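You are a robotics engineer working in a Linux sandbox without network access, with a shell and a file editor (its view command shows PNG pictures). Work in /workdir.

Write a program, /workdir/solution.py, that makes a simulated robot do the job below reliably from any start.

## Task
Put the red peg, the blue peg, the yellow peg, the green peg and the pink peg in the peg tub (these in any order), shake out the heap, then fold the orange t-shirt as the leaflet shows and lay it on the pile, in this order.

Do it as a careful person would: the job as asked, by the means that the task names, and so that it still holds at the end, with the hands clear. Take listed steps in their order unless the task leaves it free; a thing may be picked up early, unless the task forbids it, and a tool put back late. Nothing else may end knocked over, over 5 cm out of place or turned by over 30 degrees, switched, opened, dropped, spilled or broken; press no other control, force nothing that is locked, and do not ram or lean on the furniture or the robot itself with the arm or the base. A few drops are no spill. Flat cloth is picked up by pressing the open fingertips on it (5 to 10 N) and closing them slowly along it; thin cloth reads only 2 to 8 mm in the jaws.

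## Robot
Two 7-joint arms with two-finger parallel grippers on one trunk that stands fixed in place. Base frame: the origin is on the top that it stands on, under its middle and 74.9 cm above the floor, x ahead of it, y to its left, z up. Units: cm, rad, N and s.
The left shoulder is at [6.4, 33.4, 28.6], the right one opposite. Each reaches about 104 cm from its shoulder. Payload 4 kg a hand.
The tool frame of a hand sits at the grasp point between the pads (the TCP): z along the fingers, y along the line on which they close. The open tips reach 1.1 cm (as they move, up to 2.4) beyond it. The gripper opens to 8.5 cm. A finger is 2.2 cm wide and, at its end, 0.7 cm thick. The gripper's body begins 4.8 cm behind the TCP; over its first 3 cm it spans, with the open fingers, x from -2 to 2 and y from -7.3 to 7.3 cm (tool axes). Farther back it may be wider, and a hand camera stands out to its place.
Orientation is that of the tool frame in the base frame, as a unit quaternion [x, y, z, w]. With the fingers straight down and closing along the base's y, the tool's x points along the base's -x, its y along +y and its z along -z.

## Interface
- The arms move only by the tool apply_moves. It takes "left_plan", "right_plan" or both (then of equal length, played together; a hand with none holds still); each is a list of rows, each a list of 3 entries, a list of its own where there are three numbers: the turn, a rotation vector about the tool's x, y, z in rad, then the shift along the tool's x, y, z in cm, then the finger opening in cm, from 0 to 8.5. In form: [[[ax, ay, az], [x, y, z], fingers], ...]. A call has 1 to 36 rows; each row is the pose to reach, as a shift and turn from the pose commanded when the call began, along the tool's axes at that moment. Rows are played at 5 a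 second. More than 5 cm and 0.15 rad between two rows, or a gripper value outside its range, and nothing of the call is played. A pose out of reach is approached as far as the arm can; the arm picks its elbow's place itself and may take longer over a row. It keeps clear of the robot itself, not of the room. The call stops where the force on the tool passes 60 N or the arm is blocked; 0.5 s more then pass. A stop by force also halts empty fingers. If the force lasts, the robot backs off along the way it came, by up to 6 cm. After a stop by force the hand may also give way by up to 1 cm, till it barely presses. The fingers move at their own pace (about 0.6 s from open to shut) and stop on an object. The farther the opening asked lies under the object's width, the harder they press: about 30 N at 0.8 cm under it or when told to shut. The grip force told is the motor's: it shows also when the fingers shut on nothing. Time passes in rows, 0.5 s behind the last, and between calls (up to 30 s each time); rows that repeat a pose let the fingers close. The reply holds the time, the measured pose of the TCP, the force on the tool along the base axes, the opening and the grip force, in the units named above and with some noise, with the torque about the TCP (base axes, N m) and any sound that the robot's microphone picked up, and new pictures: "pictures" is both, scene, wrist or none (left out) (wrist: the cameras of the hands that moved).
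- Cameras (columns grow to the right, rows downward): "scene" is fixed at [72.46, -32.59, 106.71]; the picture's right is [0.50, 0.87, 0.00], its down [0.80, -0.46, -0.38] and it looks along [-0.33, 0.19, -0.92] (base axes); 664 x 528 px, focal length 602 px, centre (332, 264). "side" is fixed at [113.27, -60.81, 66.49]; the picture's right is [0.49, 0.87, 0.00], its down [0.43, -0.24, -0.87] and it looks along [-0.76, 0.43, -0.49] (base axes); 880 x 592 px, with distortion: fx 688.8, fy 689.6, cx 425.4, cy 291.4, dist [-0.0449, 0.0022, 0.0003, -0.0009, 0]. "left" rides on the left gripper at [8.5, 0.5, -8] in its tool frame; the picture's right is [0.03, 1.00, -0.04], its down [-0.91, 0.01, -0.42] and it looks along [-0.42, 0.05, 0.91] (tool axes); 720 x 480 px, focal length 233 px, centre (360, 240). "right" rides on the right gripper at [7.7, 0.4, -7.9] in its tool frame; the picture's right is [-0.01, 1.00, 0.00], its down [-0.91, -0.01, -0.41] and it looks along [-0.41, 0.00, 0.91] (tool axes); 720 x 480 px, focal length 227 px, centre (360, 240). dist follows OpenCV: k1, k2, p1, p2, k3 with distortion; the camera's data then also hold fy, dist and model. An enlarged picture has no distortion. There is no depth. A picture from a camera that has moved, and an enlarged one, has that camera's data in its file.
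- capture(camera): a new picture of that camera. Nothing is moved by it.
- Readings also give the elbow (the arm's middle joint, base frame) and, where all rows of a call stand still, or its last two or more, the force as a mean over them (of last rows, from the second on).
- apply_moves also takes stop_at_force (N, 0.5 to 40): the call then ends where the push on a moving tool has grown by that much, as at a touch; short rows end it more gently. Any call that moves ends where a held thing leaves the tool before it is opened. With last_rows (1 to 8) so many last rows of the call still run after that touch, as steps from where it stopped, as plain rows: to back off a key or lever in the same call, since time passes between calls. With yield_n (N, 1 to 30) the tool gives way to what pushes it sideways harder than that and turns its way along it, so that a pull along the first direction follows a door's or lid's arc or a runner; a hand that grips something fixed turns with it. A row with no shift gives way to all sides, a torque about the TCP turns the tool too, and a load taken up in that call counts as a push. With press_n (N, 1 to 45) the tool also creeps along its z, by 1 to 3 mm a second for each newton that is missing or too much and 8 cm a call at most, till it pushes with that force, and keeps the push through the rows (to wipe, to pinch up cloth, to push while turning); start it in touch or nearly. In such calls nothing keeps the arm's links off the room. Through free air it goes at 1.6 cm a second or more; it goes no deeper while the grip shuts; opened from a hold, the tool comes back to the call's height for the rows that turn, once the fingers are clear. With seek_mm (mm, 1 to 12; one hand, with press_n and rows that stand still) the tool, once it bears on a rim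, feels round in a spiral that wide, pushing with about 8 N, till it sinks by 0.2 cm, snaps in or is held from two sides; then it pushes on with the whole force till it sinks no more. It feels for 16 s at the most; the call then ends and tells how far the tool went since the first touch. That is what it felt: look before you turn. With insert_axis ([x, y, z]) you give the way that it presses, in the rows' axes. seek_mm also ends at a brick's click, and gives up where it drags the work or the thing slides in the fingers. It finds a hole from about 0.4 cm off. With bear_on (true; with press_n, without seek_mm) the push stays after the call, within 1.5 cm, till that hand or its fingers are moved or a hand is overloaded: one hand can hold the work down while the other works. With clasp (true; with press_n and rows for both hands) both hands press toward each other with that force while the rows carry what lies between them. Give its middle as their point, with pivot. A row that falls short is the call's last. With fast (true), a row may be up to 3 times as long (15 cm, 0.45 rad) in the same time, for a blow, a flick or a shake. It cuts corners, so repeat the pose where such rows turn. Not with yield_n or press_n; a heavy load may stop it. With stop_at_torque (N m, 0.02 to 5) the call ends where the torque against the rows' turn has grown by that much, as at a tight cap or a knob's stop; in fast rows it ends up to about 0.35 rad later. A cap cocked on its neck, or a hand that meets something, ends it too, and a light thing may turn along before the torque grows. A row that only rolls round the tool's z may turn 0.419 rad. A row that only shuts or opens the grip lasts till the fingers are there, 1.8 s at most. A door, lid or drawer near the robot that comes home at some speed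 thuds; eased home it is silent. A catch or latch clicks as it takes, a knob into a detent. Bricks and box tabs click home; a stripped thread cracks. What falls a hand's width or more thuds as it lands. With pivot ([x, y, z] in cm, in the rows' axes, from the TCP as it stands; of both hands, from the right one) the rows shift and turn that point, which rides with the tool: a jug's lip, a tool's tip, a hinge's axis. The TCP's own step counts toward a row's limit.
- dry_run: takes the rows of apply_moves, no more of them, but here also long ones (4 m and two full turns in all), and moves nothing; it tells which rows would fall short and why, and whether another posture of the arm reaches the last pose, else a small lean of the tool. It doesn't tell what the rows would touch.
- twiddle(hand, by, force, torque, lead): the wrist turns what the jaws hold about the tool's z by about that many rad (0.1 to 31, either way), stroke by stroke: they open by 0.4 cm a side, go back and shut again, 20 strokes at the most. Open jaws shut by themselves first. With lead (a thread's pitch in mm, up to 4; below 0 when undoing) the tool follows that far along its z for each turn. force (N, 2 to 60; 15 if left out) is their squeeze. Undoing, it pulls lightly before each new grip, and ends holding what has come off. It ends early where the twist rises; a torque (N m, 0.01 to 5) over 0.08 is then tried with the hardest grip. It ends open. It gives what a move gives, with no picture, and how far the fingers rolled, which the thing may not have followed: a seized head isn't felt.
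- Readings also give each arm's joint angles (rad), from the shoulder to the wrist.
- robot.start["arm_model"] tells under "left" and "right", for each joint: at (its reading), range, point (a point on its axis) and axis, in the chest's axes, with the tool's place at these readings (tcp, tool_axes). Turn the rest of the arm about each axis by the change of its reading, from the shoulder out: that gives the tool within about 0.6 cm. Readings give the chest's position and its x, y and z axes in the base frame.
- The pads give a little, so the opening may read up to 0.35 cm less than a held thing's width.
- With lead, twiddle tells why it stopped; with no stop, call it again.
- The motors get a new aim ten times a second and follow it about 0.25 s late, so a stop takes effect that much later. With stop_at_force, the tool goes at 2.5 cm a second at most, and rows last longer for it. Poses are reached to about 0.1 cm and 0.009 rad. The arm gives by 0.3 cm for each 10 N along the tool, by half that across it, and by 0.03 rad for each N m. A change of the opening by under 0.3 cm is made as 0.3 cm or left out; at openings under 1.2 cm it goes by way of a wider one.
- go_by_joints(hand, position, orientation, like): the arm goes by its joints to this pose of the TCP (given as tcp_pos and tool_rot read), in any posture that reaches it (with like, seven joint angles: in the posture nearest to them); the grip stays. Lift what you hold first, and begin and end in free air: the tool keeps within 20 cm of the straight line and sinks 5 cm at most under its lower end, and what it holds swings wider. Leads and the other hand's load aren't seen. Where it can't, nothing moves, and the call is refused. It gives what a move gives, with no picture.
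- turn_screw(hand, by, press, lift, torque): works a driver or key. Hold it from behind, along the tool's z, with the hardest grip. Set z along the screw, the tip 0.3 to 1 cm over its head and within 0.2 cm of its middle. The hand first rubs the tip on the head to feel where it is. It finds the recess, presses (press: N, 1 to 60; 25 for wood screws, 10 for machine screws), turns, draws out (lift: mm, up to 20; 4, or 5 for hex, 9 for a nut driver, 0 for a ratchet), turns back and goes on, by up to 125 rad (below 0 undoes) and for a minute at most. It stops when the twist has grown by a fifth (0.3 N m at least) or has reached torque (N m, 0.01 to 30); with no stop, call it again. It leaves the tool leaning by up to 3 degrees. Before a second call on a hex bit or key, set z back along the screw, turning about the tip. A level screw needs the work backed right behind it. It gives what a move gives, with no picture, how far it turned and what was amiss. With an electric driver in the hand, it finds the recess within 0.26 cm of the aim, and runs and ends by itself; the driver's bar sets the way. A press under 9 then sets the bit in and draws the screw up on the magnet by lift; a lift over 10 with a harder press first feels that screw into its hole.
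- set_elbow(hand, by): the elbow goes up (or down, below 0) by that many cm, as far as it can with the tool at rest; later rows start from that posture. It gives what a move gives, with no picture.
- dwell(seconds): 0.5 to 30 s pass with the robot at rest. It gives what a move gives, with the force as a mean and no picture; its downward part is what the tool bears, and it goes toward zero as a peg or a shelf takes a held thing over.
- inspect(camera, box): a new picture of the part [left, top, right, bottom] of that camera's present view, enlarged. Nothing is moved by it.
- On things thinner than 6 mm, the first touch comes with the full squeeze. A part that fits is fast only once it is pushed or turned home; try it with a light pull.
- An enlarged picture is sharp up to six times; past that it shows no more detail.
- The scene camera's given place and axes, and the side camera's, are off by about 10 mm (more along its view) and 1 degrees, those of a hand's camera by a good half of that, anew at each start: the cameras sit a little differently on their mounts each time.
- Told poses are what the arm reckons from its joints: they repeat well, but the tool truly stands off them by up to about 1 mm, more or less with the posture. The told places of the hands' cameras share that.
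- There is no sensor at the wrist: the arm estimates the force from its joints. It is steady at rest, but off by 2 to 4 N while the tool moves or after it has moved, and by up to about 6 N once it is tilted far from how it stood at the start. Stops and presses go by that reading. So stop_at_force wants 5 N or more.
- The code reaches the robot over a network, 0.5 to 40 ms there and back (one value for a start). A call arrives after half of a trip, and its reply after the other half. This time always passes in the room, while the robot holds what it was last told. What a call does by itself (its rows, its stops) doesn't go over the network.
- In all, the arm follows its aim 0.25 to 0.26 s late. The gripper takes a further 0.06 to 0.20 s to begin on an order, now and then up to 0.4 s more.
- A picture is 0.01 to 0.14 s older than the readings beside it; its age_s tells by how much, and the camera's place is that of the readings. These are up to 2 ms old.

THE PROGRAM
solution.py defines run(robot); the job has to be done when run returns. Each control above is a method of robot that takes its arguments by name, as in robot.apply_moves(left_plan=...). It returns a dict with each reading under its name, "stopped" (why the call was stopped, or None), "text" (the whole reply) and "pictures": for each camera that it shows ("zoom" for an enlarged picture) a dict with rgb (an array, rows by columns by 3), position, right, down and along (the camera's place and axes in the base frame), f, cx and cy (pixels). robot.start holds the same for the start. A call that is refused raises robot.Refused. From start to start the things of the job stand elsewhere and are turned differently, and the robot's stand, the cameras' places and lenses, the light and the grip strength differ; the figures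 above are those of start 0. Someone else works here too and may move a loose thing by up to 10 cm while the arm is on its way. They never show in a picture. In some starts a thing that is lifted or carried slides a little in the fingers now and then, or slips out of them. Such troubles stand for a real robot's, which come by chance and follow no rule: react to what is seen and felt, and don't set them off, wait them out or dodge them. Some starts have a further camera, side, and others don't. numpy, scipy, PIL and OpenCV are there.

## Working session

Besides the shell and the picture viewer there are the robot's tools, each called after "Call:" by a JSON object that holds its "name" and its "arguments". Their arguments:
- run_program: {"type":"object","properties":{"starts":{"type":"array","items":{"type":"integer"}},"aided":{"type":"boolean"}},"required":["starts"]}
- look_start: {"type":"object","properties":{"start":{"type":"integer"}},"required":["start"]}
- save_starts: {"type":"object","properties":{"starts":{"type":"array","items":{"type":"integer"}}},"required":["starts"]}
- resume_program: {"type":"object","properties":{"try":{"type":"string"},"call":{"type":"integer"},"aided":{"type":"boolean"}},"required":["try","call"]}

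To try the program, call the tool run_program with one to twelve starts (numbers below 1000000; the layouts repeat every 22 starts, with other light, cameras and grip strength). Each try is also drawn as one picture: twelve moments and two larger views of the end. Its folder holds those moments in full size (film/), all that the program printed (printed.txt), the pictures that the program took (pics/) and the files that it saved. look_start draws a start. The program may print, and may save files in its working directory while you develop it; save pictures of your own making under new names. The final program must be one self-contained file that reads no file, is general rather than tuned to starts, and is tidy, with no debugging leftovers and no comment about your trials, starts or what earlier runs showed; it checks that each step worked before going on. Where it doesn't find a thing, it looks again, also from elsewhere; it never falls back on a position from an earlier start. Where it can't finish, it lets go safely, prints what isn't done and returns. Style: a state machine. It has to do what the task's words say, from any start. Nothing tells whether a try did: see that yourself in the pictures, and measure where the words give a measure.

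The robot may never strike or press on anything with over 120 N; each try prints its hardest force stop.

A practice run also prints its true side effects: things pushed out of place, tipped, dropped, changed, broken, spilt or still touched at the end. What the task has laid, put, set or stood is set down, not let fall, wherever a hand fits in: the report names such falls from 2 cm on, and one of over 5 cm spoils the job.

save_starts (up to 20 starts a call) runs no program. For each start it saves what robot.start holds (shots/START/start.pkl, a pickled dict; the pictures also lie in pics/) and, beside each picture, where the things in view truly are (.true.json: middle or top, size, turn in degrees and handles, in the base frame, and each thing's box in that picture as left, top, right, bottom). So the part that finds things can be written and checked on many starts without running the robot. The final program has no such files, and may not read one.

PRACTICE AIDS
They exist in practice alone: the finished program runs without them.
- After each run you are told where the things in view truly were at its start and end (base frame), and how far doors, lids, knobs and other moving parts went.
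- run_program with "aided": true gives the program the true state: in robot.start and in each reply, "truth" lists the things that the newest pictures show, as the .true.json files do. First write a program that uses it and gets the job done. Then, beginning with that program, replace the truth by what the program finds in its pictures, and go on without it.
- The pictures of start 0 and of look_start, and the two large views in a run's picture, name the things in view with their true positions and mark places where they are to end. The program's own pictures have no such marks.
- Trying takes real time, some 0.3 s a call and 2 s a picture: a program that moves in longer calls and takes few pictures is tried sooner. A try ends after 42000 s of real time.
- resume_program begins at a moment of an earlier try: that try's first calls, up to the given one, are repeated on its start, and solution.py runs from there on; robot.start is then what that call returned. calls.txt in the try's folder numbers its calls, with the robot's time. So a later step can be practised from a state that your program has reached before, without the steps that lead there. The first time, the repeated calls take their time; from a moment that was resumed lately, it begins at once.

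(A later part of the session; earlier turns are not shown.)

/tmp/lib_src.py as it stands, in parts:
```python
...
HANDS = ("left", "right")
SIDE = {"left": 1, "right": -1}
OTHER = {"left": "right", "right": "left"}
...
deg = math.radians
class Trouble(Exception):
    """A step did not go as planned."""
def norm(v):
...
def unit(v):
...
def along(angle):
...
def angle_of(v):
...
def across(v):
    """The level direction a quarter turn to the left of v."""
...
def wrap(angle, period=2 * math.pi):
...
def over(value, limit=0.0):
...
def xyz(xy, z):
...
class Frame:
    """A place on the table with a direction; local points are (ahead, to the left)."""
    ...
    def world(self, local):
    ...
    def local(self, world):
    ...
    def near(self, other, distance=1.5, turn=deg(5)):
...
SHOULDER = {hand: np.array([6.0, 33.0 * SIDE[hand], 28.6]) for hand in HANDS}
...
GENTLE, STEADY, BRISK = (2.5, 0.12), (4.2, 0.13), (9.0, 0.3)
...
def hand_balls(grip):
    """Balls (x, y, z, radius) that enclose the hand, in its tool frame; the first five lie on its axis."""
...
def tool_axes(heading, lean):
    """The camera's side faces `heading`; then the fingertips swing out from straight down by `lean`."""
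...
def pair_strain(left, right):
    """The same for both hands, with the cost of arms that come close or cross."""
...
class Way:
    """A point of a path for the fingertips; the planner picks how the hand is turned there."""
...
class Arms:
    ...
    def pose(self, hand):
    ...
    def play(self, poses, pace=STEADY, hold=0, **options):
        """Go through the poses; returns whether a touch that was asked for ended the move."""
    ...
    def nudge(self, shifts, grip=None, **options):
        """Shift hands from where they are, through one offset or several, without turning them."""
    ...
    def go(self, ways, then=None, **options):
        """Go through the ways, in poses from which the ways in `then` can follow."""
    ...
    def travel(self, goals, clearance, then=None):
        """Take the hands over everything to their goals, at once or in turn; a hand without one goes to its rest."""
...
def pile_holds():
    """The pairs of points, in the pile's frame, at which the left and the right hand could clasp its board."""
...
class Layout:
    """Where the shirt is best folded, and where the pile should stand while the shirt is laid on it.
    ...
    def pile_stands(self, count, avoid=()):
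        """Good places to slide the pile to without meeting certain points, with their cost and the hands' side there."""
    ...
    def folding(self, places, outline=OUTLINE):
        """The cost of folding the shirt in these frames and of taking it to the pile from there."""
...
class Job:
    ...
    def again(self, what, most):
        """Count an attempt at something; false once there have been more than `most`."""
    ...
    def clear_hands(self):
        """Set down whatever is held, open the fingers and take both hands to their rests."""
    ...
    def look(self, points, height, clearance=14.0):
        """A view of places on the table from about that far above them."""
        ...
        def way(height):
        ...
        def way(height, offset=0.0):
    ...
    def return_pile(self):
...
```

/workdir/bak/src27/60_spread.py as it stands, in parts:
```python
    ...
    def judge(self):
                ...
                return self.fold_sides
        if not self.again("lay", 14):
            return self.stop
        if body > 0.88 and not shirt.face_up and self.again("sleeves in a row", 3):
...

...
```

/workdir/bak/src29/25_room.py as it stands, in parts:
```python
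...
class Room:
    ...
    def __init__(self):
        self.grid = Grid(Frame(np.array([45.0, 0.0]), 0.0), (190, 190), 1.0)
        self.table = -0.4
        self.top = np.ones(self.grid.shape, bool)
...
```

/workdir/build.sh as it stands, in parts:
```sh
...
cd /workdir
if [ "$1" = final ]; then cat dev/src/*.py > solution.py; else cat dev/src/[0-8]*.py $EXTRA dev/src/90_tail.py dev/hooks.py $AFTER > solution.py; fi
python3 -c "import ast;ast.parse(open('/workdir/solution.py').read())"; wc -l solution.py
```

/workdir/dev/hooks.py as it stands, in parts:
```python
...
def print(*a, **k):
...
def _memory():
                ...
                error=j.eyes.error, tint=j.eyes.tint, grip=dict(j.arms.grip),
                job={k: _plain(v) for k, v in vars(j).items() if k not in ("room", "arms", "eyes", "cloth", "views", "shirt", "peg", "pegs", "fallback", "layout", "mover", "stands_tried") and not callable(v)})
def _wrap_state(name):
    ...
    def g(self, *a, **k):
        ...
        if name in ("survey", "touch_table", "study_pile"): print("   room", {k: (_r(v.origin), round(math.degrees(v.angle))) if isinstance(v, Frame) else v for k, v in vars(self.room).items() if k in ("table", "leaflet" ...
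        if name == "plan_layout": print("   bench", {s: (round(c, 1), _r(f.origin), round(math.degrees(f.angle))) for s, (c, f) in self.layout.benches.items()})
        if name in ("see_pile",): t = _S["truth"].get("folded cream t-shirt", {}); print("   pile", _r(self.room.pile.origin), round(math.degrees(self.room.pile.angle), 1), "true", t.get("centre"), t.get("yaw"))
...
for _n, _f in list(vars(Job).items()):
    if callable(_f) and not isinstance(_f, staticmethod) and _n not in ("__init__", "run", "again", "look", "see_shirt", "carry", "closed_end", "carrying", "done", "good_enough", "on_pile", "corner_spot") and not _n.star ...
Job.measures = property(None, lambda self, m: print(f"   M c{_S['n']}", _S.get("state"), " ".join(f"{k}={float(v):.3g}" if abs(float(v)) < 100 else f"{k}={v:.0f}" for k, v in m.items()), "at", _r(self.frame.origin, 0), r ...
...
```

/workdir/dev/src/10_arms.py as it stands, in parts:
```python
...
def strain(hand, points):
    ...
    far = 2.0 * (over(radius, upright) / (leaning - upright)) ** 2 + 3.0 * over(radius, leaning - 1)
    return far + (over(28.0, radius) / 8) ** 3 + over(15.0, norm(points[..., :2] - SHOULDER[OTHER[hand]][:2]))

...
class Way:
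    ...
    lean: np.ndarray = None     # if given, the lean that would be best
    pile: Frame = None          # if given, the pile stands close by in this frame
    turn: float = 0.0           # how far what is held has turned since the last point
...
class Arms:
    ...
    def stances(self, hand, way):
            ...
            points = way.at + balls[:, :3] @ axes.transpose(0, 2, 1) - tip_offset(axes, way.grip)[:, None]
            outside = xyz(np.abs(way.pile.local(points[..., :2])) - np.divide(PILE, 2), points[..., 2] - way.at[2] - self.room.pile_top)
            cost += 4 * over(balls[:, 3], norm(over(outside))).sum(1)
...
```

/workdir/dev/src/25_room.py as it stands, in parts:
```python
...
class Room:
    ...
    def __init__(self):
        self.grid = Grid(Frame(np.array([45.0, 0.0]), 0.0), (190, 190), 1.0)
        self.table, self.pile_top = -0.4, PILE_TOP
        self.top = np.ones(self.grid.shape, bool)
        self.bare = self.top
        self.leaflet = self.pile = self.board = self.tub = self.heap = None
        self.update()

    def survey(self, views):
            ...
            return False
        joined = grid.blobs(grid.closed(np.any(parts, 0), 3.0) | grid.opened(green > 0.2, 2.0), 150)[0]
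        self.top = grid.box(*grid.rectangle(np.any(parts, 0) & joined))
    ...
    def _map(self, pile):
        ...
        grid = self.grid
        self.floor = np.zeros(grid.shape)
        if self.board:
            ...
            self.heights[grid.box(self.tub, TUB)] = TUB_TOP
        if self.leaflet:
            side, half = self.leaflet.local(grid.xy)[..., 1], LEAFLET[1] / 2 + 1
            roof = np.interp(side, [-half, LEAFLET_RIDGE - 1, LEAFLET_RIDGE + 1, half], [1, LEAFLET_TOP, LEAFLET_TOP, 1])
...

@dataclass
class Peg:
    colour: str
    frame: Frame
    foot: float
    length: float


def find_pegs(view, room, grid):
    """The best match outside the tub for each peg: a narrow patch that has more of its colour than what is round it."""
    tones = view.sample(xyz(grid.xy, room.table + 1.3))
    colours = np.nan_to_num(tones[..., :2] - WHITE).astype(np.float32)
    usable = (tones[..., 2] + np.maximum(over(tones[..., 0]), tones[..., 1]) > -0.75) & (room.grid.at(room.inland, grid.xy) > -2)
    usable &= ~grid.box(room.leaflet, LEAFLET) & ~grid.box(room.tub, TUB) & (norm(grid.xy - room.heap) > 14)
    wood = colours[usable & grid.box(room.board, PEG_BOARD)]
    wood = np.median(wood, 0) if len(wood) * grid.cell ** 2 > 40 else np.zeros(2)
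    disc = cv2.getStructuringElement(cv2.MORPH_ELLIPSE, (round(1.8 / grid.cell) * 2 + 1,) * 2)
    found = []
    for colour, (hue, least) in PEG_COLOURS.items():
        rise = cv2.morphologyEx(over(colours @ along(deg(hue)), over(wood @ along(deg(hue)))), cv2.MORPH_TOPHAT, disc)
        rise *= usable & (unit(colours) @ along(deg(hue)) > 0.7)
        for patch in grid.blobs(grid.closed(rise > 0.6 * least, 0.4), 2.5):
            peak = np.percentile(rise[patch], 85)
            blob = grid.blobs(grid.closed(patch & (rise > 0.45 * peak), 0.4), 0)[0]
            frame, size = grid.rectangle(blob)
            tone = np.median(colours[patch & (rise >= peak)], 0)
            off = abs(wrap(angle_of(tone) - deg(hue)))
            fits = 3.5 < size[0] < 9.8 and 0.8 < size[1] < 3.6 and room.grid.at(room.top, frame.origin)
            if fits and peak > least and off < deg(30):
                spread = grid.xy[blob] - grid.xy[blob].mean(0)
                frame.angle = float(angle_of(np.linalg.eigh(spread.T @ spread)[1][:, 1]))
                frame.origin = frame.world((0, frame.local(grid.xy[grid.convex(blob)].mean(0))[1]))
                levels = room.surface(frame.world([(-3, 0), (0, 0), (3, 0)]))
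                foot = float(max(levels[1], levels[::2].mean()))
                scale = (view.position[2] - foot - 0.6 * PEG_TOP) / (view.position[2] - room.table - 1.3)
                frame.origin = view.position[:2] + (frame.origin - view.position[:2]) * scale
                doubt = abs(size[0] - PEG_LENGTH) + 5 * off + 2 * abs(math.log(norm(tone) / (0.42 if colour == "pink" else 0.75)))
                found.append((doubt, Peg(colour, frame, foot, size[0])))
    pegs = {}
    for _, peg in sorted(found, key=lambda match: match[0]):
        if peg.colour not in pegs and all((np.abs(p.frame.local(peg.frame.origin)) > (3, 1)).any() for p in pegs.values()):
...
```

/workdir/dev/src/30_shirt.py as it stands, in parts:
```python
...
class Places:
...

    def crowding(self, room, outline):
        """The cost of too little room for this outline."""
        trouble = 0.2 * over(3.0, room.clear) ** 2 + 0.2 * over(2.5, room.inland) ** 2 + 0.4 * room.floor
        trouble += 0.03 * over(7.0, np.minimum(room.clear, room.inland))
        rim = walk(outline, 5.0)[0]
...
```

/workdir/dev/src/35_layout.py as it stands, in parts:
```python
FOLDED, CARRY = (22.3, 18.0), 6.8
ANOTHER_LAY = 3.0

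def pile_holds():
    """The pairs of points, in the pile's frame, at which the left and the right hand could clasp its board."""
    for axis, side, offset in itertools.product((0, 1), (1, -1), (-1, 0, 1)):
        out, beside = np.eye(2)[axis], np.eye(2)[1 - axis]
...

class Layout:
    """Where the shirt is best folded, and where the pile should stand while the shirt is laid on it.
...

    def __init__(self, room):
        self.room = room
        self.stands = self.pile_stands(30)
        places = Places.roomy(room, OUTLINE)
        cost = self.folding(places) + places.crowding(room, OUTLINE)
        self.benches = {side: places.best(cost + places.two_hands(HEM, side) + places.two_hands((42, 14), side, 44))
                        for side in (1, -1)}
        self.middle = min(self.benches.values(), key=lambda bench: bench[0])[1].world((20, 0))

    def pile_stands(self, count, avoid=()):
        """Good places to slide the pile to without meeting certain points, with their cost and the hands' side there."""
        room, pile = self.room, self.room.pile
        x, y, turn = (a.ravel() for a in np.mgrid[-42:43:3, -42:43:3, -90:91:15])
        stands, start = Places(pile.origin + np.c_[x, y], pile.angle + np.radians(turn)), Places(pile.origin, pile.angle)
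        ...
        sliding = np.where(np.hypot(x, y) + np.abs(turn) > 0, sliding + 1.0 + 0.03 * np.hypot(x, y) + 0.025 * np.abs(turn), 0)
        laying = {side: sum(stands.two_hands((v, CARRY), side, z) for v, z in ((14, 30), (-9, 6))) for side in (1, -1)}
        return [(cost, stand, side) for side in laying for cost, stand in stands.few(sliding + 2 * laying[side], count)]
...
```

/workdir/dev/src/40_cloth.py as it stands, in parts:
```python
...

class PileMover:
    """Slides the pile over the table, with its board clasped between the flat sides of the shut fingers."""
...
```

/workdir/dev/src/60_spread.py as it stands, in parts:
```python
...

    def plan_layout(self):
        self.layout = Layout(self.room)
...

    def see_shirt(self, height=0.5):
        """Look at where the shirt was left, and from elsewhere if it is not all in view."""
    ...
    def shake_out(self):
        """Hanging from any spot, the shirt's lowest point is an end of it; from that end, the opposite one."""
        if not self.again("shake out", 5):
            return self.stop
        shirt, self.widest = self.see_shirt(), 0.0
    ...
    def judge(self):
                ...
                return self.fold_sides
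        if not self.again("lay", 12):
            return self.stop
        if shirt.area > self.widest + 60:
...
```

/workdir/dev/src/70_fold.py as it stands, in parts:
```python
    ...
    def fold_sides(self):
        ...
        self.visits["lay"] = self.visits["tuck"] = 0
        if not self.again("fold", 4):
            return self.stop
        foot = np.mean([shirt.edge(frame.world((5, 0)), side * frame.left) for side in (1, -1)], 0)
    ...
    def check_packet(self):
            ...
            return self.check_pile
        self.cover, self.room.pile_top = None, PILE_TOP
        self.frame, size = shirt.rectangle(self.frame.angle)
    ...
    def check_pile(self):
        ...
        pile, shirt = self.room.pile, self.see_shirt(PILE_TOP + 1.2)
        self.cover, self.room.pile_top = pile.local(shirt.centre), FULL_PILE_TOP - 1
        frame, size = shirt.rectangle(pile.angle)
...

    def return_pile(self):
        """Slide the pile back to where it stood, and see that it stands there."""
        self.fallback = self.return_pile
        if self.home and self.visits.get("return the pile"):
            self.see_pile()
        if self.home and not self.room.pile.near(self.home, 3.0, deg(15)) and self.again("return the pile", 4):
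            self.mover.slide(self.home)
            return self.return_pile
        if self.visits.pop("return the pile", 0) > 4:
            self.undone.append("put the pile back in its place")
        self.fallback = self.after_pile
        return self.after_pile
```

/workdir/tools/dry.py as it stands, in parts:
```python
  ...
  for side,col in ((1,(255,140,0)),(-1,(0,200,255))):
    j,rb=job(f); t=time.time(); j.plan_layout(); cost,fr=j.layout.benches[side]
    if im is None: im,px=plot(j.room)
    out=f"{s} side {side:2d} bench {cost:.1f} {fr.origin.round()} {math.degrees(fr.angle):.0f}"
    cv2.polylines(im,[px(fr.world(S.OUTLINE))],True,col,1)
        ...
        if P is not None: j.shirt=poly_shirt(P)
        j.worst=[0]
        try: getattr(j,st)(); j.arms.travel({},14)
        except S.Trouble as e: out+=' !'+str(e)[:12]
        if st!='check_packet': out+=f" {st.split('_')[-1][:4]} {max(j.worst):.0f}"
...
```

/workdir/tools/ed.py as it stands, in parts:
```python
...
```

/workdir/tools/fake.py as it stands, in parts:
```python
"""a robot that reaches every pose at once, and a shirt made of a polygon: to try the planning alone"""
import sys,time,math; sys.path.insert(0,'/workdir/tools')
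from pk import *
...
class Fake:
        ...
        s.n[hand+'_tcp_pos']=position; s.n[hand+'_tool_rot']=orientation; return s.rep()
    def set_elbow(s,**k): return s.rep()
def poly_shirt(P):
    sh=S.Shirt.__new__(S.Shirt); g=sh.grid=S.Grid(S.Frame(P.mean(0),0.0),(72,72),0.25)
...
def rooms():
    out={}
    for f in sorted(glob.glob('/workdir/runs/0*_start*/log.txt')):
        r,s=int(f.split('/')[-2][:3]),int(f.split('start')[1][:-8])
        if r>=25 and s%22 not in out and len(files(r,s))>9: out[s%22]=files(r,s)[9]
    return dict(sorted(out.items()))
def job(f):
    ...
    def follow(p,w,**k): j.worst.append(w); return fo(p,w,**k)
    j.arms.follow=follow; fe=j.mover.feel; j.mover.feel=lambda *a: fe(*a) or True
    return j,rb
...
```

```bash
cd /workdir/tools && python3 - <<'E'
from pk import *
d=load("/workdir/runs/030_start5/p190.pkl"); sh=shirt(d); np.set_printoptions(precision=2,suppress=True,linewidth=200)
print(sh.grid.at(sh.tones,np.array([(x,-33.7) for x in np.arange(30,37,0.5)])).T)
d=load(files(27,17)[9]); print(d['truth']['folded cream t-shirt'], d['mem']['room']['pile'])
E
cat > mkrooms.py <<'E'
from surv import *
os.makedirs('/workdir/dev/rooms',exist_ok=True)
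for run,s,d in cases([1,14,16,19,20]):
    views,truth=get(run,s,d); r=S.Room(); r.survey(views)
    if s!=16: r.pile.angle+=math.pi
    F=lambda v: ("F",v.origin,v.angle) if isinstance(v,S.Frame) else v
    pickle.dump(dict(pic=dict(rgb=cv2.imencode('.jpg',np.zeros((4,4,3),np.uint8))[1]),mem=dict(room={k:F(getattr(r,k)) for k in ("table","leaflet","pile","board","tub","heap")},top=np.packbits(r.top),bare=np.packbits(r.bare))),open(f'/workdir/dev/rooms/{s}.pkl','wb'))
E
python3 mkrooms.py; python3 - <<'E'
import sys; sys.path.insert(0,'/workdir/tools')
from ed import F
with F('tools/fake.py') as f:
    f.rep("    for f in sorted(glob.glob('/workdir/runs/0*_start*/log.txt')):","    for f in sorted(glob.glob('/workdir/runs/0*_start*/log.txt'))[::-1]:")
    f.rep("    return dict(sorted(out.items()))","    for f in glob.glob('/workdir/dev/rooms/*.pkl'): out.setdefault(int(f.split('/')[-1][:-4]),f)\n    return dict(sorted(out.items()))")
    f.rep("    def set_elbow(s,**k): return s.rep()","    def set_elbow(s,**k): return s.rep()\n    dwell=set_elbow")
E
python3 dry.py 1 14 16 17 19 20
```

```text
[[  nan   nan   nan   nan   nan   nan   nan  0.39  0.38  0.37  0.36  0.36  0.35  0.36]
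 [  nan   nan   nan   nan   nan   nan   nan -0.07 -0.07 -0.08 -0.06 -0.03 -0.03 -0.01]
 [  nan   nan   nan   nan   nan   nan   nan -0.32 -0.32 -0.33 -0.29 -0.26 -0.25 -0.25]]
{'name': 'folded cream t-shirt', 'centre': [37.5, 45.5, 3.9], 'size': [18.9, 22.9, 2.1], 'yaw': 101.0, 'tilt': 0, 'foot_top_z': [2.9, 5.0], 'call': 19} ('F', array([37.86, 45.54]), np.float64(3.385938748868999))
1 side  1 bench 44.6 [2. 8.] 20 !the arms can hem 88 shou 4 side 10 hem 26 pile 0 [26. 52.] 188 pile 15 pile 0 sim 122 cpu 18
1 side -1 bench 53.1 [30. 40.] 260 !the arms can hem 74 shou 3 !the arms can side 37 hem 2 pile 0 [26. 52.] 188 pile 20 pile 0 sim 97 cpu 17
14 side  1 bench 18.3 [6. 4.] 10 hem 5 shou 1 side 2 hem 24 pile 1 [32. 51.] 189 pile 3 pile 1 sim 140 cpu 19
14 side -1 bench 37.4 [6. 4.] 10 hem 5 shou 1 side 2 hem 24 pile 1 [32. 51.] 189 pile 3 pile 1 sim 140 cpu 19
16 side  1 bench 20.8 [50. 42.] 310 hem 1 shou 18 side 3 hem 4 pile 0 [-25.   2.] 40 !the arms can pile 55 pile 1 sim 101 cpu 20
16 side -1 bench 25.8 [76. 10.] 130 hem 4 shou 1 side 3 hem 2 !the arms can pile 86 [-25.   2.] 40 !the arms can pile 87 pile 1 sim 105 cpu 22
17 side  1 bench 18.2 [8. 6.] 10 hem 3 shou 1 side 1 hem 10 pile 1 [35. 43.] 179 pile 2 pile 0 sim 138 cpu 18
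17 side -1 bench 24.8 [ 40. -10.] 120 hem 1 shou 5 side 1 hem 2 pile 0 [38. 46.] 194 pile 5 pile 0 sim 118 cpu 20
19 side  1 bench 14.3 [8. 4.] 20 hem 4 shou 1 side 1 hem 9 pile 1 [30. 54.] 192 pile 5 pile 3 sim 141 cpu 20
19 side -1 bench 27.1 [36. 32.] 250 hem 2 shou 1 side 2 hem 3 pile 2 [33. 48.] 177 pile 3 pile 1 sim 154 cpu 19
20 side  1 bench 40.7 [10.  2.] 50 hem 7 shou 2 side 10 hem 7 pile 0 [28. 54.] 188 pile 19 pile 0 sim 127 cpu 18
20 side -1 bench 37.3 [36. 36.] 240 hem 18 shou 2 side 2 hem 3 pile 2 [34. 48.] 188 pile 3 pile 2 sim 165 cpu 20
/workdir/view/a.png (640, 1550, 3)
```

View /workdir/view/a.png

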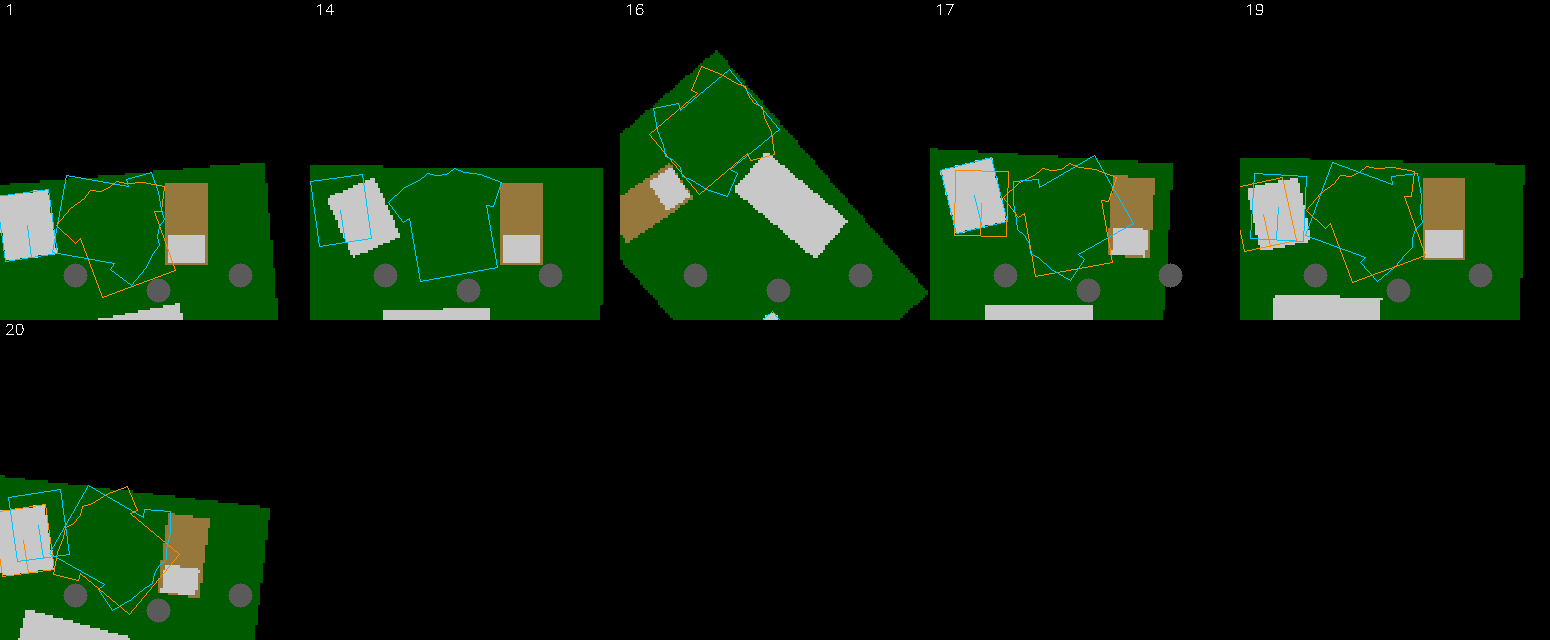

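```bash
cd /workdir && grep -n "pile_at\|mover\|pile_holds\|way.pile\|pile=\|self.home\|after_pile\|self.stop\|came_from" dev/src/*.py | cut -c1-150
```

```text
dev/src/10_arms.py:211:        if way.pile:
dev/src/10_arms.py:214:            outside = xyz(np.abs(way.pile.local(points[..., :2])) - np.divide(PILE, 2), points[..., 2] - way.at[2] - self.room.
dev/src/25_room.py:102:    def pile_at(self, frame):
dev/src/35_layout.py:6:def pile_holds():
dev/src/35_layout.py:36:                              for p in (start, stands) for out in (0, 0.45)) for left, right in pile_holds()], 0)
dev/src/35_layout.py:37:        with room.pile_at(None):
dev/src/40_cloth.py:150:        self.arms, self.room, self.came_from = arms, room, None
dev/src/40_cloth.py:155:                           frame.angle + angle_of(out) + math.pi / 2, deg(15), deg(6), deg(56), turn=turn, pile=frame,
dev/src/40_cloth.py:168:        likely = sorted(pile_holds(), key=lambda hold: sum(pair_strain(*xyz(f.world(hold), 0.0)) for f in (start, goal)))
dev/src/40_cloth.py:169:        with self.room.pile_at(None):
dev/src/40_cloth.py:178:        self.came_from = room.pile
dev/src/40_cloth.py:180:        with room.pile_at(None):
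dev/src/50_job.py:20:        self.mover = PileMover(self.arms, self.room)
dev/src/50_job.py:27:        self.shirt = self.laid = self.frame = self.layout = self.home = self.cover = self.after_pile = None
dev/src/50_job.py:38:                remedies = ((self.recover, 16), (self.give_up, 1), (self.stop, 3))
dev/src/50_job.py:58:        self.fallback = self.after_pile = self.stop
dev/src/50_job.py:63:        self.fallback = self.stop
dev/src/50_job.py:106:            return self.stop
dev/src/50_job.py:170:            return self.stop
dev/src/60_spread.py:56:            return self.stop
dev/src/60_spread.py:88:            return self.stop
dev/src/70_fold.py:10:            return self.stop
dev/src/70_fold.py:77:        self.after_pile = self.shake_out
dev/src/70_fold.py:98:                aimed = self.mover.came_from if aimed is expected and self.mover.came_from else expected
dev/src/70_fold.py:131:        with self.room.pile_at(pile):
dev/src/70_fold.py:142:        self.home = self.home or pile
dev/src/70_fold.py:149:                cost += 1.5 * self.mover.plan(other)[0]
dev/src/70_fold.py:154:            self.mover.slide(stand)
dev/src/70_fold.py:186:        self.after_pile = self.stop
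dev/src/70_fold.py:207:        if self.home and self.visits.get("return the pile"):
dev/src/70_fold.py:209:        if self.home and not self.room.pile.near(self.home, 3.0, deg(15)) and self.again("return the pile", 4):
dev/src/70_fold.py:210:            self.mover.slide(self.home)
dev/src/70_fold.py:214:        self.fallback = self.after_pile
dev/src/70_fold.py:215:        return self.after_pile
```

```bash
cd /workdir/tools && cat > /tmp/t.py <<'E'
import sys; sys.path.insert(0,'/workdir/tools')
from surv import *
ims=[];o=''
for run,s,d in cases(None,True):
    if run in (26,28,29) and s not in (17,12,15,18): continue
    views,truth=get(run,s,d); r=S.Room(); r.survey(views); f,sz=r.grid.rectangle(r.top); o+=f" {run}:{s} {sz.round()}"
    if s in (17,) or abs(sz-[131,86]).max()>7:
        tones=[v.sample(S.xyz(r.grid.xy,r.table)) for v in views]
        g=sum(S.is_table(t)*S.is_lit(t) for t in tones)/np.maximum(sum(S.is_lit(t) for t in tones),1)
        im=np.dstack([r.top*90,g*255,(g>0.55)*255]).astype(np.uint8)[::-1,::-1].copy(); label(im,f"{run}:{s}"); ims.append(im)
print(o); sheet(ims,'/workdir/view/a.png',7)
E
python3 /tmp/t.py
```

```text
 23:0 [130.  86.] 27:0 [131.  86.] 30:0 [131.  85.] 23:1 [131.  86.] 30:2 [131.  86.] 23:3 [131.  86.] 27:3 [130.  85.] 30:3 [131.  86.] 23:4 [130.  86.] 27:4 [131.  86.] 30:4 [132.  86.] 27:5 [132.  86.] 30:5 [132.  86.] 27:6 [132.  86.] 30:6 [132.  86.] 27:7 [130.  84.] 30:7 [131.  85.] 27:8 [132.  87.] 30:8 [132.  86.] 27:9 [131.  86.] 30:9 [131.  86.] 23:10 [132.  86.] 27:10 [132.  86.] 30:10 [132.  86.] 30:11 [132.  86.] 28:12 [131.  86.] 23:13 [132.  87.] 27:13 [131.  86.] 23:14 [131.  86.] 28:15 [131.  86.] 23:16 [130.  85.] 23:17 [132.  87.] 26:17 [114.  87.] 27:17 [114.  87.] 28:18 [131.  86.] 23:19 [130.  86.] 23:20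 [130.  85.] 23:21 [131.  85.] 27:21 [131.  86.] 30:21 [132.  86.]
/workdir/view/a.png (190, 570, 3)
```

View /workdir/view/a.png

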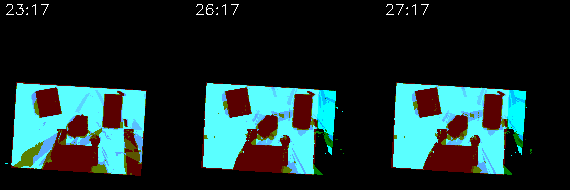

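```bash
cd /workdir && cat > /tmp/e.py <<'E'
import sys; sys.path.insert(0,'tools')
from ed import F
with F('25') as f:
    f.rep("joined = grid.blobs(grid.closed(np.any(parts, 0), 3.0) | grid.opened(green > 0.2, 2.0), 150)[0]",
          "joined = grid.blobs((grid.depth(np.any(parts, 0)) > -7) | grid.opened(green > 0.2, 2.0), 150)[0]")
    f.rep("self.table, self.pile_top = -0.4, PILE_TOP", "self.table = -0.4")
    f.between('    def pile_at(self', '        if self.leaflet:\n            side, half', '''    def as_if(self, **frames):
        """Plan as if the pile, the board or the tub stood in these frames, or were not there where one is None."""
        self.update(**frames)
        try:
            yield
        finally:
            self.update()

    def update(self, **frames):
        """Work out the heights of things, the distances from them and the space left for cloth."""
        grid, (pile, board, tub) = self.grid, (frames.get(name, getattr(self, name)) for name in ("pile", "board", "tub"))
        self.floor = np.zeros(grid.shape)
        if board:
            self.floor[grid.box(board, PEG_BOARD)] = BOARD_TOP
        self.heights = np.zeros(grid.shape)
        if pile:
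            self.heights[grid.box(pile, PILE_BOARD)] = BOARD_TOP
            self.heights[grid.box(pile, PILE)] = FULL_PILE_TOP
        if tub:
            self.heights[grid.box(tub, TUB)] = TUB_TOP
''')
with F('10') as f:
    f.rep("    pile: Frame = None          # if given, the pile stands close by in this frame", "    beside: tuple = None        # if given, the frame, size and height of a thing that stands close by")
    f.rep('''        if way.pile:
            axes, balls = tool_axes(heading, lean), hand_balls(way.grip)''','''        if way.beside:
            (frame, size, top), axes, balls = way.beside, tool_axes(heading, lean), hand_balls(way.grip)''')
    f.rep("np.abs(way.pile.local(points[..., :2])) - np.divide(PILE, 2), points[..., 2] - way.at[2] - self.room.pile_top)", "np.abs(frame.local(points[..., :2])) - np.divide(size, 2), points[..., 2] - way.at[2] - top)")
with F('30') as f:
    f.rep('''    def crowding(self, room, outline):
        """The cost of too little room for this outline."""
        trouble = 0.2 * over(3.0, room.clear) ** 2 + 0.2 * over(2.5, room.inland) ** 2 + 0.4 * room.floor
        trouble += 0.03 * over(7.0, np.minimum(room.clear, room.inland))''','''    def crowding(self, room, outline, overhang=0.0):
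        """The cost of too little room for this outline, as if the table were wider by `overhang`."""
        trouble = 0.2 * over(3.0, room.clear) ** 2 + 0.2 * over(2.5, room.inland + overhang) ** 2 + 0.4 * room.floor
        trouble += 0.03 * over(7.0, np.minimum(room.clear, room.inland + overhang))''')
with F('35') as f:
    f.between('def pile_holds():', 'class Layout:', '')
    f.rep('''    def __init__(self, room):
        self.room = room
        self.stands = self.pile_stands(30)
        places = Places.roomy(room, OUTLINE)
        cost = self.folding(places) + places.crowding(room, OUTLINE)
        self.benches = {side: places.best(cost + places.two_hands(HEM, side) + places.two_hands((42, 14), side, 44))
                        for side in (1, -1)}
        self.middle = min(self.benches.values(), key=lambda bench: bench[0])[1].world((20, 0))
''','''    def __init__(self, room, pile):
        self.room, self.pile = room, pile
        self.stands = self.pile_stands(30)
        places = Places.roomy(room, OUTLINE)
        cost = self.folding(places) + places.crowding(room, OUTLINE)
        self.benches = {side: places.best(cost + places.two_hands(HEM, side) + places.two_hands((42, 14), side, 44))
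                        for side in (1, -1)}
        self.cost, bench = min(self.benches.values(), key=lambda bench: bench[0])
        self.middle = bench.world((20, 0))
''')
    f.between("        room, pile = self.room, self.room.pile\n", "        laying = {side", "        stands, sliding = self.pile.stands(avoid)\n")
with F('40') as f:
    f.between('class PileMover:', None, '''@dataclass
class Tray:
    """A board with a load, which is slid over the table between the flat sides of the shut fingers."""
    arms: Arms
    board: str                  # the names of its frame and of its load's in the room
    load: str
    size: tuple
    load_size: tuple
    top: float
    overhang: float
    home: Frame = None
    came_from: Frame = None

    @property
    def frame(self):
        return getattr(self.arms.room, self.board)

    def things(self, frame):
        """The frames of the board and of its load with the board in that frame, or nowhere if it is None."""
        load = getattr(self.arms.room, self.load)
        load = frame and Frame(frame.world(self.frame.local(load.origin)), load.angle + frame.angle - self.frame.angle)
        return {self.load: load, self.board: frame}

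    def holds(self):
        """The pairs of points, in the board's frame, at which the left and the right hand could clasp it."""
        for axis, side, offset in itertools.product((0, 1), (1, -1), (-7, 0, 7)):
            out, beside = np.eye(2)[axis], np.eye(2)[1 - axis]
            reach = np.sign(offset) * min(self.size[1 - axis] / 2 - 3.5, 9.5)
            yield reach * beside + np.outer([side, -side], out) * (self.size[axis] / 2 + 1.0)

    def stands(self, avoid=()):
        """Places round the board's, and the cost of sliding it to each without meeting certain points."""
        x, y, turn = (a.ravel() for a in np.mgrid[-42:43:3, -42:43:3, -90:91:15])
        start, halfway, stands = (Places(self.frame.origin + s * np.c_[x, y], self.frame.angle + s * np.radians(turn)) if s
                                  else Places(self.frame.origin, self.frame.angle) for s in (0, 0.5, 1))
        outline, room = Frame(np.zeros(2), 0.0).corners(np.add(self.size, 4)), self.arms.room
        cost = 0.4 * np.min([sum(pair_strain(p.at(left + out * (left - right)), p.at(right + out * (right - left)))
                                 for p in (start, stands) for out in (0, 0.45)) for left, right in self.holds()], 0)
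        with room.as_if(**self.things(None)):
            cost += 2 * sum(places.crowding(room, outline, self.overhang) for places in (stands, halfway))
        for point, places in itertools.product(avoid, (stands, halfway)):
            offset = np.abs([((point - places.origin) * axis).sum(1) for axis in (places.ahead, across(places.ahead))])
            cost += 100 * (offset.T < np.add(self.size, 5) / 2).all(1)
        return stands, np.where(np.hypot(x, y) + np.abs(turn) > 0, cost + 1.0 + 0.03 * np.hypot(x, y) + 0.025 * np.abs(turn), 0)

    def ways(self, hold, frames, gap=0.0, height=0.15):
        out, turns = unit(hold[0] - hold[1]), np.diff([frame.angle for frame in (frames[0], *frames)])
        return {hand: [Way(xyz(frame.world(point + SIDE[hand] * gap * out), self.arms.room.table + height), 0.0,
                           frame.angle + angle_of(out) + math.pi / 2, deg(15), deg(6), deg(56), turn=turn, lean=np.zeros(2),
                           beside=(self.things(frame)[self.load], self.load_size, self.top))
                       for frame, turn in zip(frames, turns)] for hand, point in zip(HANDS, hold)}

    def above(self, hold, frame):
        return {hand: replace(path[0], tilt=deg(42)) for hand, path in self.ways(hold, [frame], 2.0, 10.5).items()}

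    def plan(self, goal):
        """The cost of sliding the board to a goal, the best hold for it and the frames on the way."""
        start, costs = self.frame, []
        shift, turn = goal.origin - start.origin, wrap(goal.angle - start.angle)
        frames = [Frame(start.origin + s * shift, start.angle + s * turn)
                  for s in np.linspace(0, 1, 2 + int(max(abs(turn) / deg(16), norm(shift) / 15)))]
        likely = sorted(self.holds(), key=lambda hold: sum(pair_strain(*xyz(f.world(hold), 0.0)) for f in (start, goal)))
        with self.arms.room.as_if(**self.things(None)):
            for hold in likely[:4]:
                first, slide, last = self.above(hold, start), self.ways(hold, frames, 1.5), self.above(hold, frames[-1])
                costs.append(self.arms.plan({hand: [first[hand], *slide[hand], last[hand]] for hand in HANDS}, False)[1])
        return min(costs), likely[np.argmin(costs)], frames

    def slide(self, goal):
        arms = self.arms
        _, hold, frames = self.plan(goal)
        self.home, self.came_from = self.home or self.frame, self.frame
        beside, onward = self.ways(hold, frames[:1], 1.8), self.ways(hold, frames, 0.7)
        with arms.room.as_if(**self.things(None)):
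            arms.travel(self.above(hold, self.frame), 16.0, {hand: beside[hand] + onward[hand] for hand in HANDS})
            arms.go({hand: beside[hand] + onward[hand][:1] for hand in HANDS}, onward, pace=GENTLE)
            poses = arms.plan(onward)[0]
            arms.nudge({hand: np.zeros((6, 3)) for hand in HANDS}, clasp=True, press_n=10)
            clasped = self.feel(hold, self.frame.angle)
            try:
                if clasped:
                    arms.play({hand: [arms.pose(hand)] * 3 + list(poses[hand][1:]) for hand in HANDS}, (2.0, 0.08),
                              clasp=True, press_n=12)
            finally:
                clasped = clasped and self.feel(hold, goal.angle)
            beside, above = self.ways(hold, [self.frame], 1.8), self.above(hold, self.frame)
            arms.go({hand: beside[hand] + [above[hand]] for hand in HANDS})
        if not clasped:
            raise Trouble("the hands did not hold the board")

    def feel(self, hold, angle):
        """Note where the board stands between the hands, turned to about that angle; returns whether they are on it."""
        left, right = ((tcp + 2.0 * axes[:, 2])[:2] for tcp, axes in map(self.arms.tool, HANDS))
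        angle += wrap(angle_of(left - right) - angle_of(hold[0] - hold[1]) - angle)
        vars(self.arms.room).update(self.things(Frame(Frame((left + right) / 2, angle).world(-hold.mean(0)), angle)))
        return abs(norm(left - right) - norm(hold[0] - hold[1])) < 1.8

    def is_home(self):
        return not self.home or self.frame.near(self.home, 2.5, deg(8))


'''.replace("(-7, 0, 7)","(-1, 0, 1)").replace("np.sign(offset) * min","offset * min"))
with F('25') as f:
    f.between('    def as_if(self', '        self.floor = np.zeros', '''    def as_if(self, **frames):
        """Plan as if the pile, the board or the tub stood in these frames, or were not there where one is None."""
        before, self.supposed = self.supposed, {**self.supposed, **frames}
        self.update()
        try:
            yield
        finally:
            self.supposed = before
            self.update()

    def update(self):
        """Work out the heights of things, the distances from them and the space left for cloth."""
        grid = self.grid
        pile, board, tub = (self.supposed.get(name, getattr(self, name)) for name in ("pile", "board", "tub"))
''')
    f.rep("        self.leaflet = self.pile = self.board = self.tub = self.heap = None\n","        self.leaflet = self.pile = self.board = self.tub = self.heap = None\n        self.supposed = {}\n")
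with F('50') as f:
    f.rep("        self.mover = PileMover(self.arms, self.room)\n", '''        self.pile = Tray(self.arms, "pile", "pile", PILE_BOARD, PILE, PILE_TOP, overhang=0.0)
        self.board = Tray(self.arms, "board", "tub", PEG_BOARD, TUB, TUB_TOP, overhang=7.0)
''')
    f.rep("self.layout = self.home = self.cover", "self.layout = self.cover")
    f.rep('''        self.fallback = self.after_pile = self.stop
        self.clear_hands()''','''        self.fallback, self.after_pile = self.stop, self.return_board
        self.clear_hands()''')
with F('60') as f:
    f.between('    def plan_layout(self):', '    def see_shirt', '''    def make_room(self):
        """Slide the peg board aside if the shirt can't well be folded where it stands."""
        room, board = self.room, self.board
        self.fallback = self.make_room
        if board.home:
            self.see_board()
        self.layout = Layout(room, self.pile)
        if self.layout.cost > CRAMPED and self.again("make room", 2):
            least, best = self.layout.cost - 4, None
            stands, sliding = board.stands([room.heap + 9 * along(a) for a in range(6)])
            for _, stand in stands.few(sliding - 0.5 * norm(stands.origin - self.layout.middle), 4):
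                with room.as_if(**board.things(stand)):
                    cost = Layout(room, self.pile).cost + board.plan(stand)[0]
                if cost < least:
                    least, best = cost, stand
            if best:
                board.slide(best)
                return self.make_room
        self.laid = Frame(room.heap, 0.0).corners((34, 34))
        self.fallback = self.shake_out
        return self.shake_out

    def see_board(self):
        """Look for the peg board and its tub where they should stand, then where they came from."""
        room, expected = self.room, self.room.board
        for frame, height in itertools.product((expected, self.board.came_from), (38.0, 46.0)):
            vars(room).update(self.board.things(frame))
            view = self.look(frame.corners((40, 30)), height, 16.0)
            tub = find_tub(view, room)
            if tub:
                room.tub = tub
                room.board = find_board(view, room)
                return room.update()
        vars(room).update(self.board.things(expected))
        raise Trouble("the tub is not to be seen")

''')
    f.rep('''        if not self.again("shake out", 5):
            return self.stop''','''        if not self.again("shake out", 7):
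            return self.give_up''')
    f.rep('''        if not self.again("lay", 12):
            return self.stop''','''        if not self.again("lay", 14):
            return self.give_up''')
with F('35') as f: f.rep("ANOTHER_LAY = 3.0", "ANOTHER_LAY, CRAMPED = 3.0, 12.0")
with F('70') as f:
    f.rep('''        if not self.again("fold", 4):
            return self.stop''','''        if not self.again("fold", 4):
            return self.give_up''')
    f.rep("self.cover, self.room.pile_top = None", "self.cover, self.pile.top = None")
    f.rep("self.cover, self.room.pile_top = pile", "self.cover, self.pile.top = pile")
    f.rep("aimed = self.mover.came_from if aimed is expected and self.mover.came_from else expected", "aimed = self.pile.came_from if aimed is expected and self.pile.came_from else expected")
    f.rep("self.room.pile_at(pile)", "self.room.as_if(pile=pile)")
    f.rep("        self.home = self.home or pile\n", "")
    f.rep("self.mover.plan", "self.pile.plan"); f.rep("self.mover.slide(stand)", "self.pile.slide(stand)")
    f.rep("self.after_pile = self.stop", "self.after_pile = self.return_board")
    f.between("    def return_pile(self):", None, '''    def return_pile(self):
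        self.fallback = self.return_pile
        return self.put_back(self.pile, self.see_pile, self.after_pile)

    def return_board(self):
        self.fallback = self.return_board
        return self.put_back(self.board, self.see_board, self.stop)

    def put_back(self, tray, see, then):
        """Slide a board back to where it stood, and see that it stands there."""
        step = f"put the {tray.board} back in its place"
        if tray.home and self.again(step, 5):
            see()
            if not tray.is_home():
                tray.slide(tray.home)
                return self.fallback
        elif not tray.is_home():
            self.undone.append(step)
        self.visits[step], self.fallback = 0, then
        return then
''')
with F('dev/hooks.py') as f:
    f.rep('"layout", "mover", ', '"layout", "pile", "board", ')
    f.rep('name == "plan_layout"', 'name == "make_room"')
    f.rep('"corner_spot")', '"corner_spot", "put_back")')
with F('tools/fake.py') as f:
    f.rep("; fe=j.mover.feel; j.mover.feel=lambda *a: fe(*a) or True", "\n    for t in (j.pile,j.board): t.feel=lambda *a,fe=t.feel: fe(*a) or True\n    j.see_board=lambda: j.arms.travel({},16)")
with F('tools/dry.py') as f:
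    f.rep("j.plan_layout(); cost,fr", "j.worst=[0]\n    while j.make_room()==j.make_room: pass\n    cost,fr")
    f.rep('''    out=f"{s} side''','''    out=f"{s} board {(j.room.board.origin-(j.board.home or j.room.board).origin).round()} {max(j.worst):.0f} side''')
E
python3 /tmp/e.py; cd tools; python3 dry.py 1 14 17 19 20 
```

```text
1 board [  9. -24.] 0 side  1 bench 19.6 [6. 2.] 30 hem 5 shou 1 side 2 !the arms can hem 108 !the arms can pile 4 [26. 52.] 188 pile 11 pile 0 sim 124 cpu 28
1 board [  9. -24.] 0 side -1 bench 21.8 [30. 18.] 260 hem 1 shou 1 side 2 hem 2 pile 0 [26. 52.] 188 pile 21 pile 0 sim 129 cpu 24
14 board [0. 0.] 0 side  1 bench 18.3 [6. 4.] 10 hem 5 shou 1 side 2 hem 24 pile 1 [32. 51.] 189 pile 3 pile 1 sim 140 cpu 22
14 board [0. 0.] 0 side -1 bench 37.4 [6. 4.] 10 hem 5 shou 1 side 2 hem 24 pile 1 [32. 51.] 189 pile 3 pile 1 sim 140 cpu 21
17 board [ 6. -6.] 0 side  1 bench 7.3 [10. -0.] 20 hem 2 shou 1 side 1 hem 16 pile 0 [38. 46.] 194 pile 5 pile 0 sim 120 cpu 20
17 board [ 6. -6.] 0 side -1 bench 17.9 [36. 30.] 260 hem 2 shou 1 side 2 hem 3 pile 1 [35. 43.] 179 pile 2 pile 0 sim 160 cpu 21
19 board [  6. -18.] 0 side  1 bench 8.9 [8. 2.] 20 hem 4 shou 1 side 1 hem 15 pile 1 [36. 39.] 177 pile 5 pile 1 sim 153 cpu 22
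19 board [  6. -18.] 0 side -1 bench 10.9 [ 36. -16.] 110 hem 1 shou 1 side 4 hem 1 pile 1 [30. 54.] 192 pile 3 pile 1 sim 156 cpu 23
20 board [ 12. -15.] 0 side  1 bench 17.0 [6. 6.] 30 !the arms can hem 31 shou 3 side 4 hem 12 pile 2 [34. 48.] 188 pile 11 pile 3 sim 161 cpu 27
20 board [ 12. -15.] 0 side -1 bench 21.0 [ 28. -16.] 100 hem 1 shou 1 side 4 hem 3 pile 2 [34. 48.] 188 pile 2 pile 3 sim 157 cpu 24
/workdir/view/a.png (320, 1550, 3)
```

View /workdir/view/a.png

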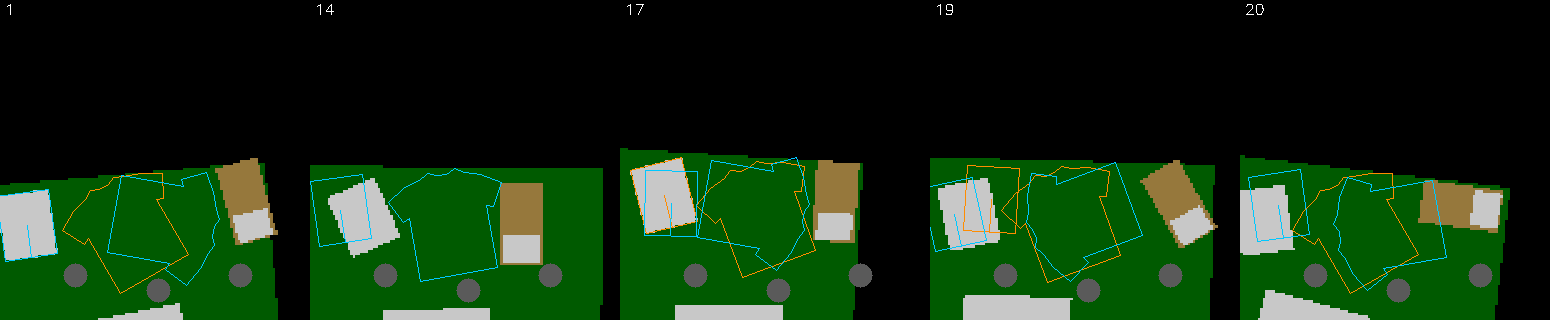

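```bash
cd /workdir && cat > /tmp/e.py <<'E'
import sys; sys.path.insert(0,'tools')
from ed import F
with F('10') as f:
    f.rep('''    return far + (over(28.0, radius) / 8) ** 3 + over(15.0, norm(points[..., :2] - SHOULDER[OTHER[hand]][:2]))''',
          '''    near = (over(28.0, radius) / 8) ** 3 + (over(17.0, norm(points[..., :2])) / 4) ** 2
    return far + near + over(15.0, norm(points[..., :2] - SHOULDER[OTHER[hand]][:2]))''')
with F('50') as f: f.rep("overhang=0.0","overhang=3.0")
with F('60') as f:
    f.rep("            for _, stand in stands.few(sliding - 0.5 * norm(stands.origin - self.layout.middle), 4):",
          "            sliding += 5 * np.abs(stands.angle - room.board.angle) - 0.8 * norm(stands.origin - self.layout.middle)\n            for _, stand in stands.few(sliding, 3):")
with F('tools/mkrooms.py') as f: f.rep("[1,14,16,19,20]","[1,14,16,17,19,20]")
with F('tools/fake.py') as f: f.rep("if r>=25 and","if r>=28 and")
E
python3 /tmp/e.py; cd tools; python3 mkrooms.py; (python3 dry.py 0 4 21 > /tmp/o1 &) ; python3 dry.py 1 14 17 19 20; cat /tmp/o1
```

```text
1 board [  9. -24.] 0 side  1 bench 19.7 [20. 22.] 280 hem 1 shou 0 side 4 hem 2 pile 2 [26. 56.] 187 pile 17 pile 3 sim 156 cpu 39
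1 board [  9. -24.] 0 side -1 bench 20.6 [ 28. -16.] 100 hem 1 shou 1 side 4 hem 3 pile 2 [26. 56.] 187 pile 7 pile 3 sim 162 cpu 40
14 board [  6. -21.] 1 side  1 bench 16.2 [20. 22.] 280 hem 1 shou 0 side 4 hem 2 pile 0 [35. 44.] 174 pile 2 pile 0 sim 159 cpu 40
14 board [  6. -21.] 1 side -1 bench 15.3 [32. 20.] 260 hem 1 shou 1 side 3 hem 3 pile 1 [35. 45.] 174 pile 2 pile 0 sim 156 cpu 35
17 board [  6. -21.] 0 side  1 bench 6.5 [ 20. -22.] 70 hem 1 shou 1 side 2 hem 3 pile 0 [38. 47.] 188 pile 3 pile 0 sim 124 cpu 20
17 board [  6. -21.] 0 side -1 bench 7.3 [ 36. -16.] 110 hem 1 shou 1 side 4 hem 1 pile 0 [38. 47.] 188 pile 3 pile 0 sim 126 cpu 21
19 board [  6. -24.] 1 side  1 bench 9.1 [ 18. -22.] 70 hem 1 shou 1 side 6 hem 2 pile 1 [33. 51.] 192 pile 5 pile 1 sim 153 cpu 22
19 board [  6. -24.] 1 side -1 bench 10.1 [ 36. -16.] 110 hem 1 shou 1 side 4 hem 1 pile 1 [33. 51.] 192 pile 5 pile 1 sim 156 cpu 25
0 board [0. 0.] 0 side  1 bench 9.4 [48.  8.] 290 hem 1 shou 3 side 1 hem 6 pile 2 [74.  1.] 113 pile 4 pile 2 sim 136 cpu 23
0 board [0. 0.] 0 side -1 bench 13.6 [50.  8.] 280 hem 1 shou 3 side 0 hem 2 pile 2 [74. -2.] 113 pile 4 pile 2 sim 135 cpu 22
4 board [0. 0.] 0 side  1 bench 9.3 [48.  6.] 280 hem 1 shou 3 side 1 hem 2 pile 3 [77. -9.] 79 pile 3 pile 3 sim 137 cpu 22
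4 board [0. 0.] 0 side -1 bench 8.6 [72. -4.] 210 hem 2 shou 1 side 3 hem 2 pile 3 [74. -9.] 49 pile 3 pile 3 sim 134 cpu 23
21 board [0. 0.] 0 side  1 bench 1.0 [30. -6.] 0 hem 1 shou 0 side 1 hem 1 pile 0 [51. 25.] 184 pile 2 pile 1 sim 129 cpu 30
21 board [0. 0.] 0 side -1 bench 6.8 [ 48. -28.] 90 hem 2 shou 1 side 2 hem 2 pile 1 [48. 30.] 183 pile 2 pile 1 sim 133 cpu 27
/workdir/view/a.png (320, 930, 3)Traceback (most recent call last):
  File "/workdir/tools/dry.py", line 10, in <module>
    while j.make_room()==j.make_room: pass
          ~~~~~~~~~~~^^
  File "/tmp/lib_src.py", line 1745, in make_room
    self.see_board()
    ~~~~~~~~~~~~~~^^
  File "/workdir/tools/fake.py", line 46, in <lambda>
    j.see_board=lambda: j.arms.travel({},16)
                        ~~~~~~~~~~~~~^^^^^^^
  File "/tmp/lib_src.py", line 498, in travel
    self.follow(poses, worst, pace=BRISK)
    ~~~~~~~~~~~^^^^^^^^^^^^^^^^^^^^^^^^^^
  File "/workdir/tools/fake.py", line 43, in follow
    def follow(p,w,**k): j.worst.append(w); return fo(p,w,**k)
                                                   ~~^^^^^^^^^
  File "/tmp/lib_src.py", line 479, in follow
    raise Trouble("the arms can't get there")
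sol.Trouble: the arms can't get there
```

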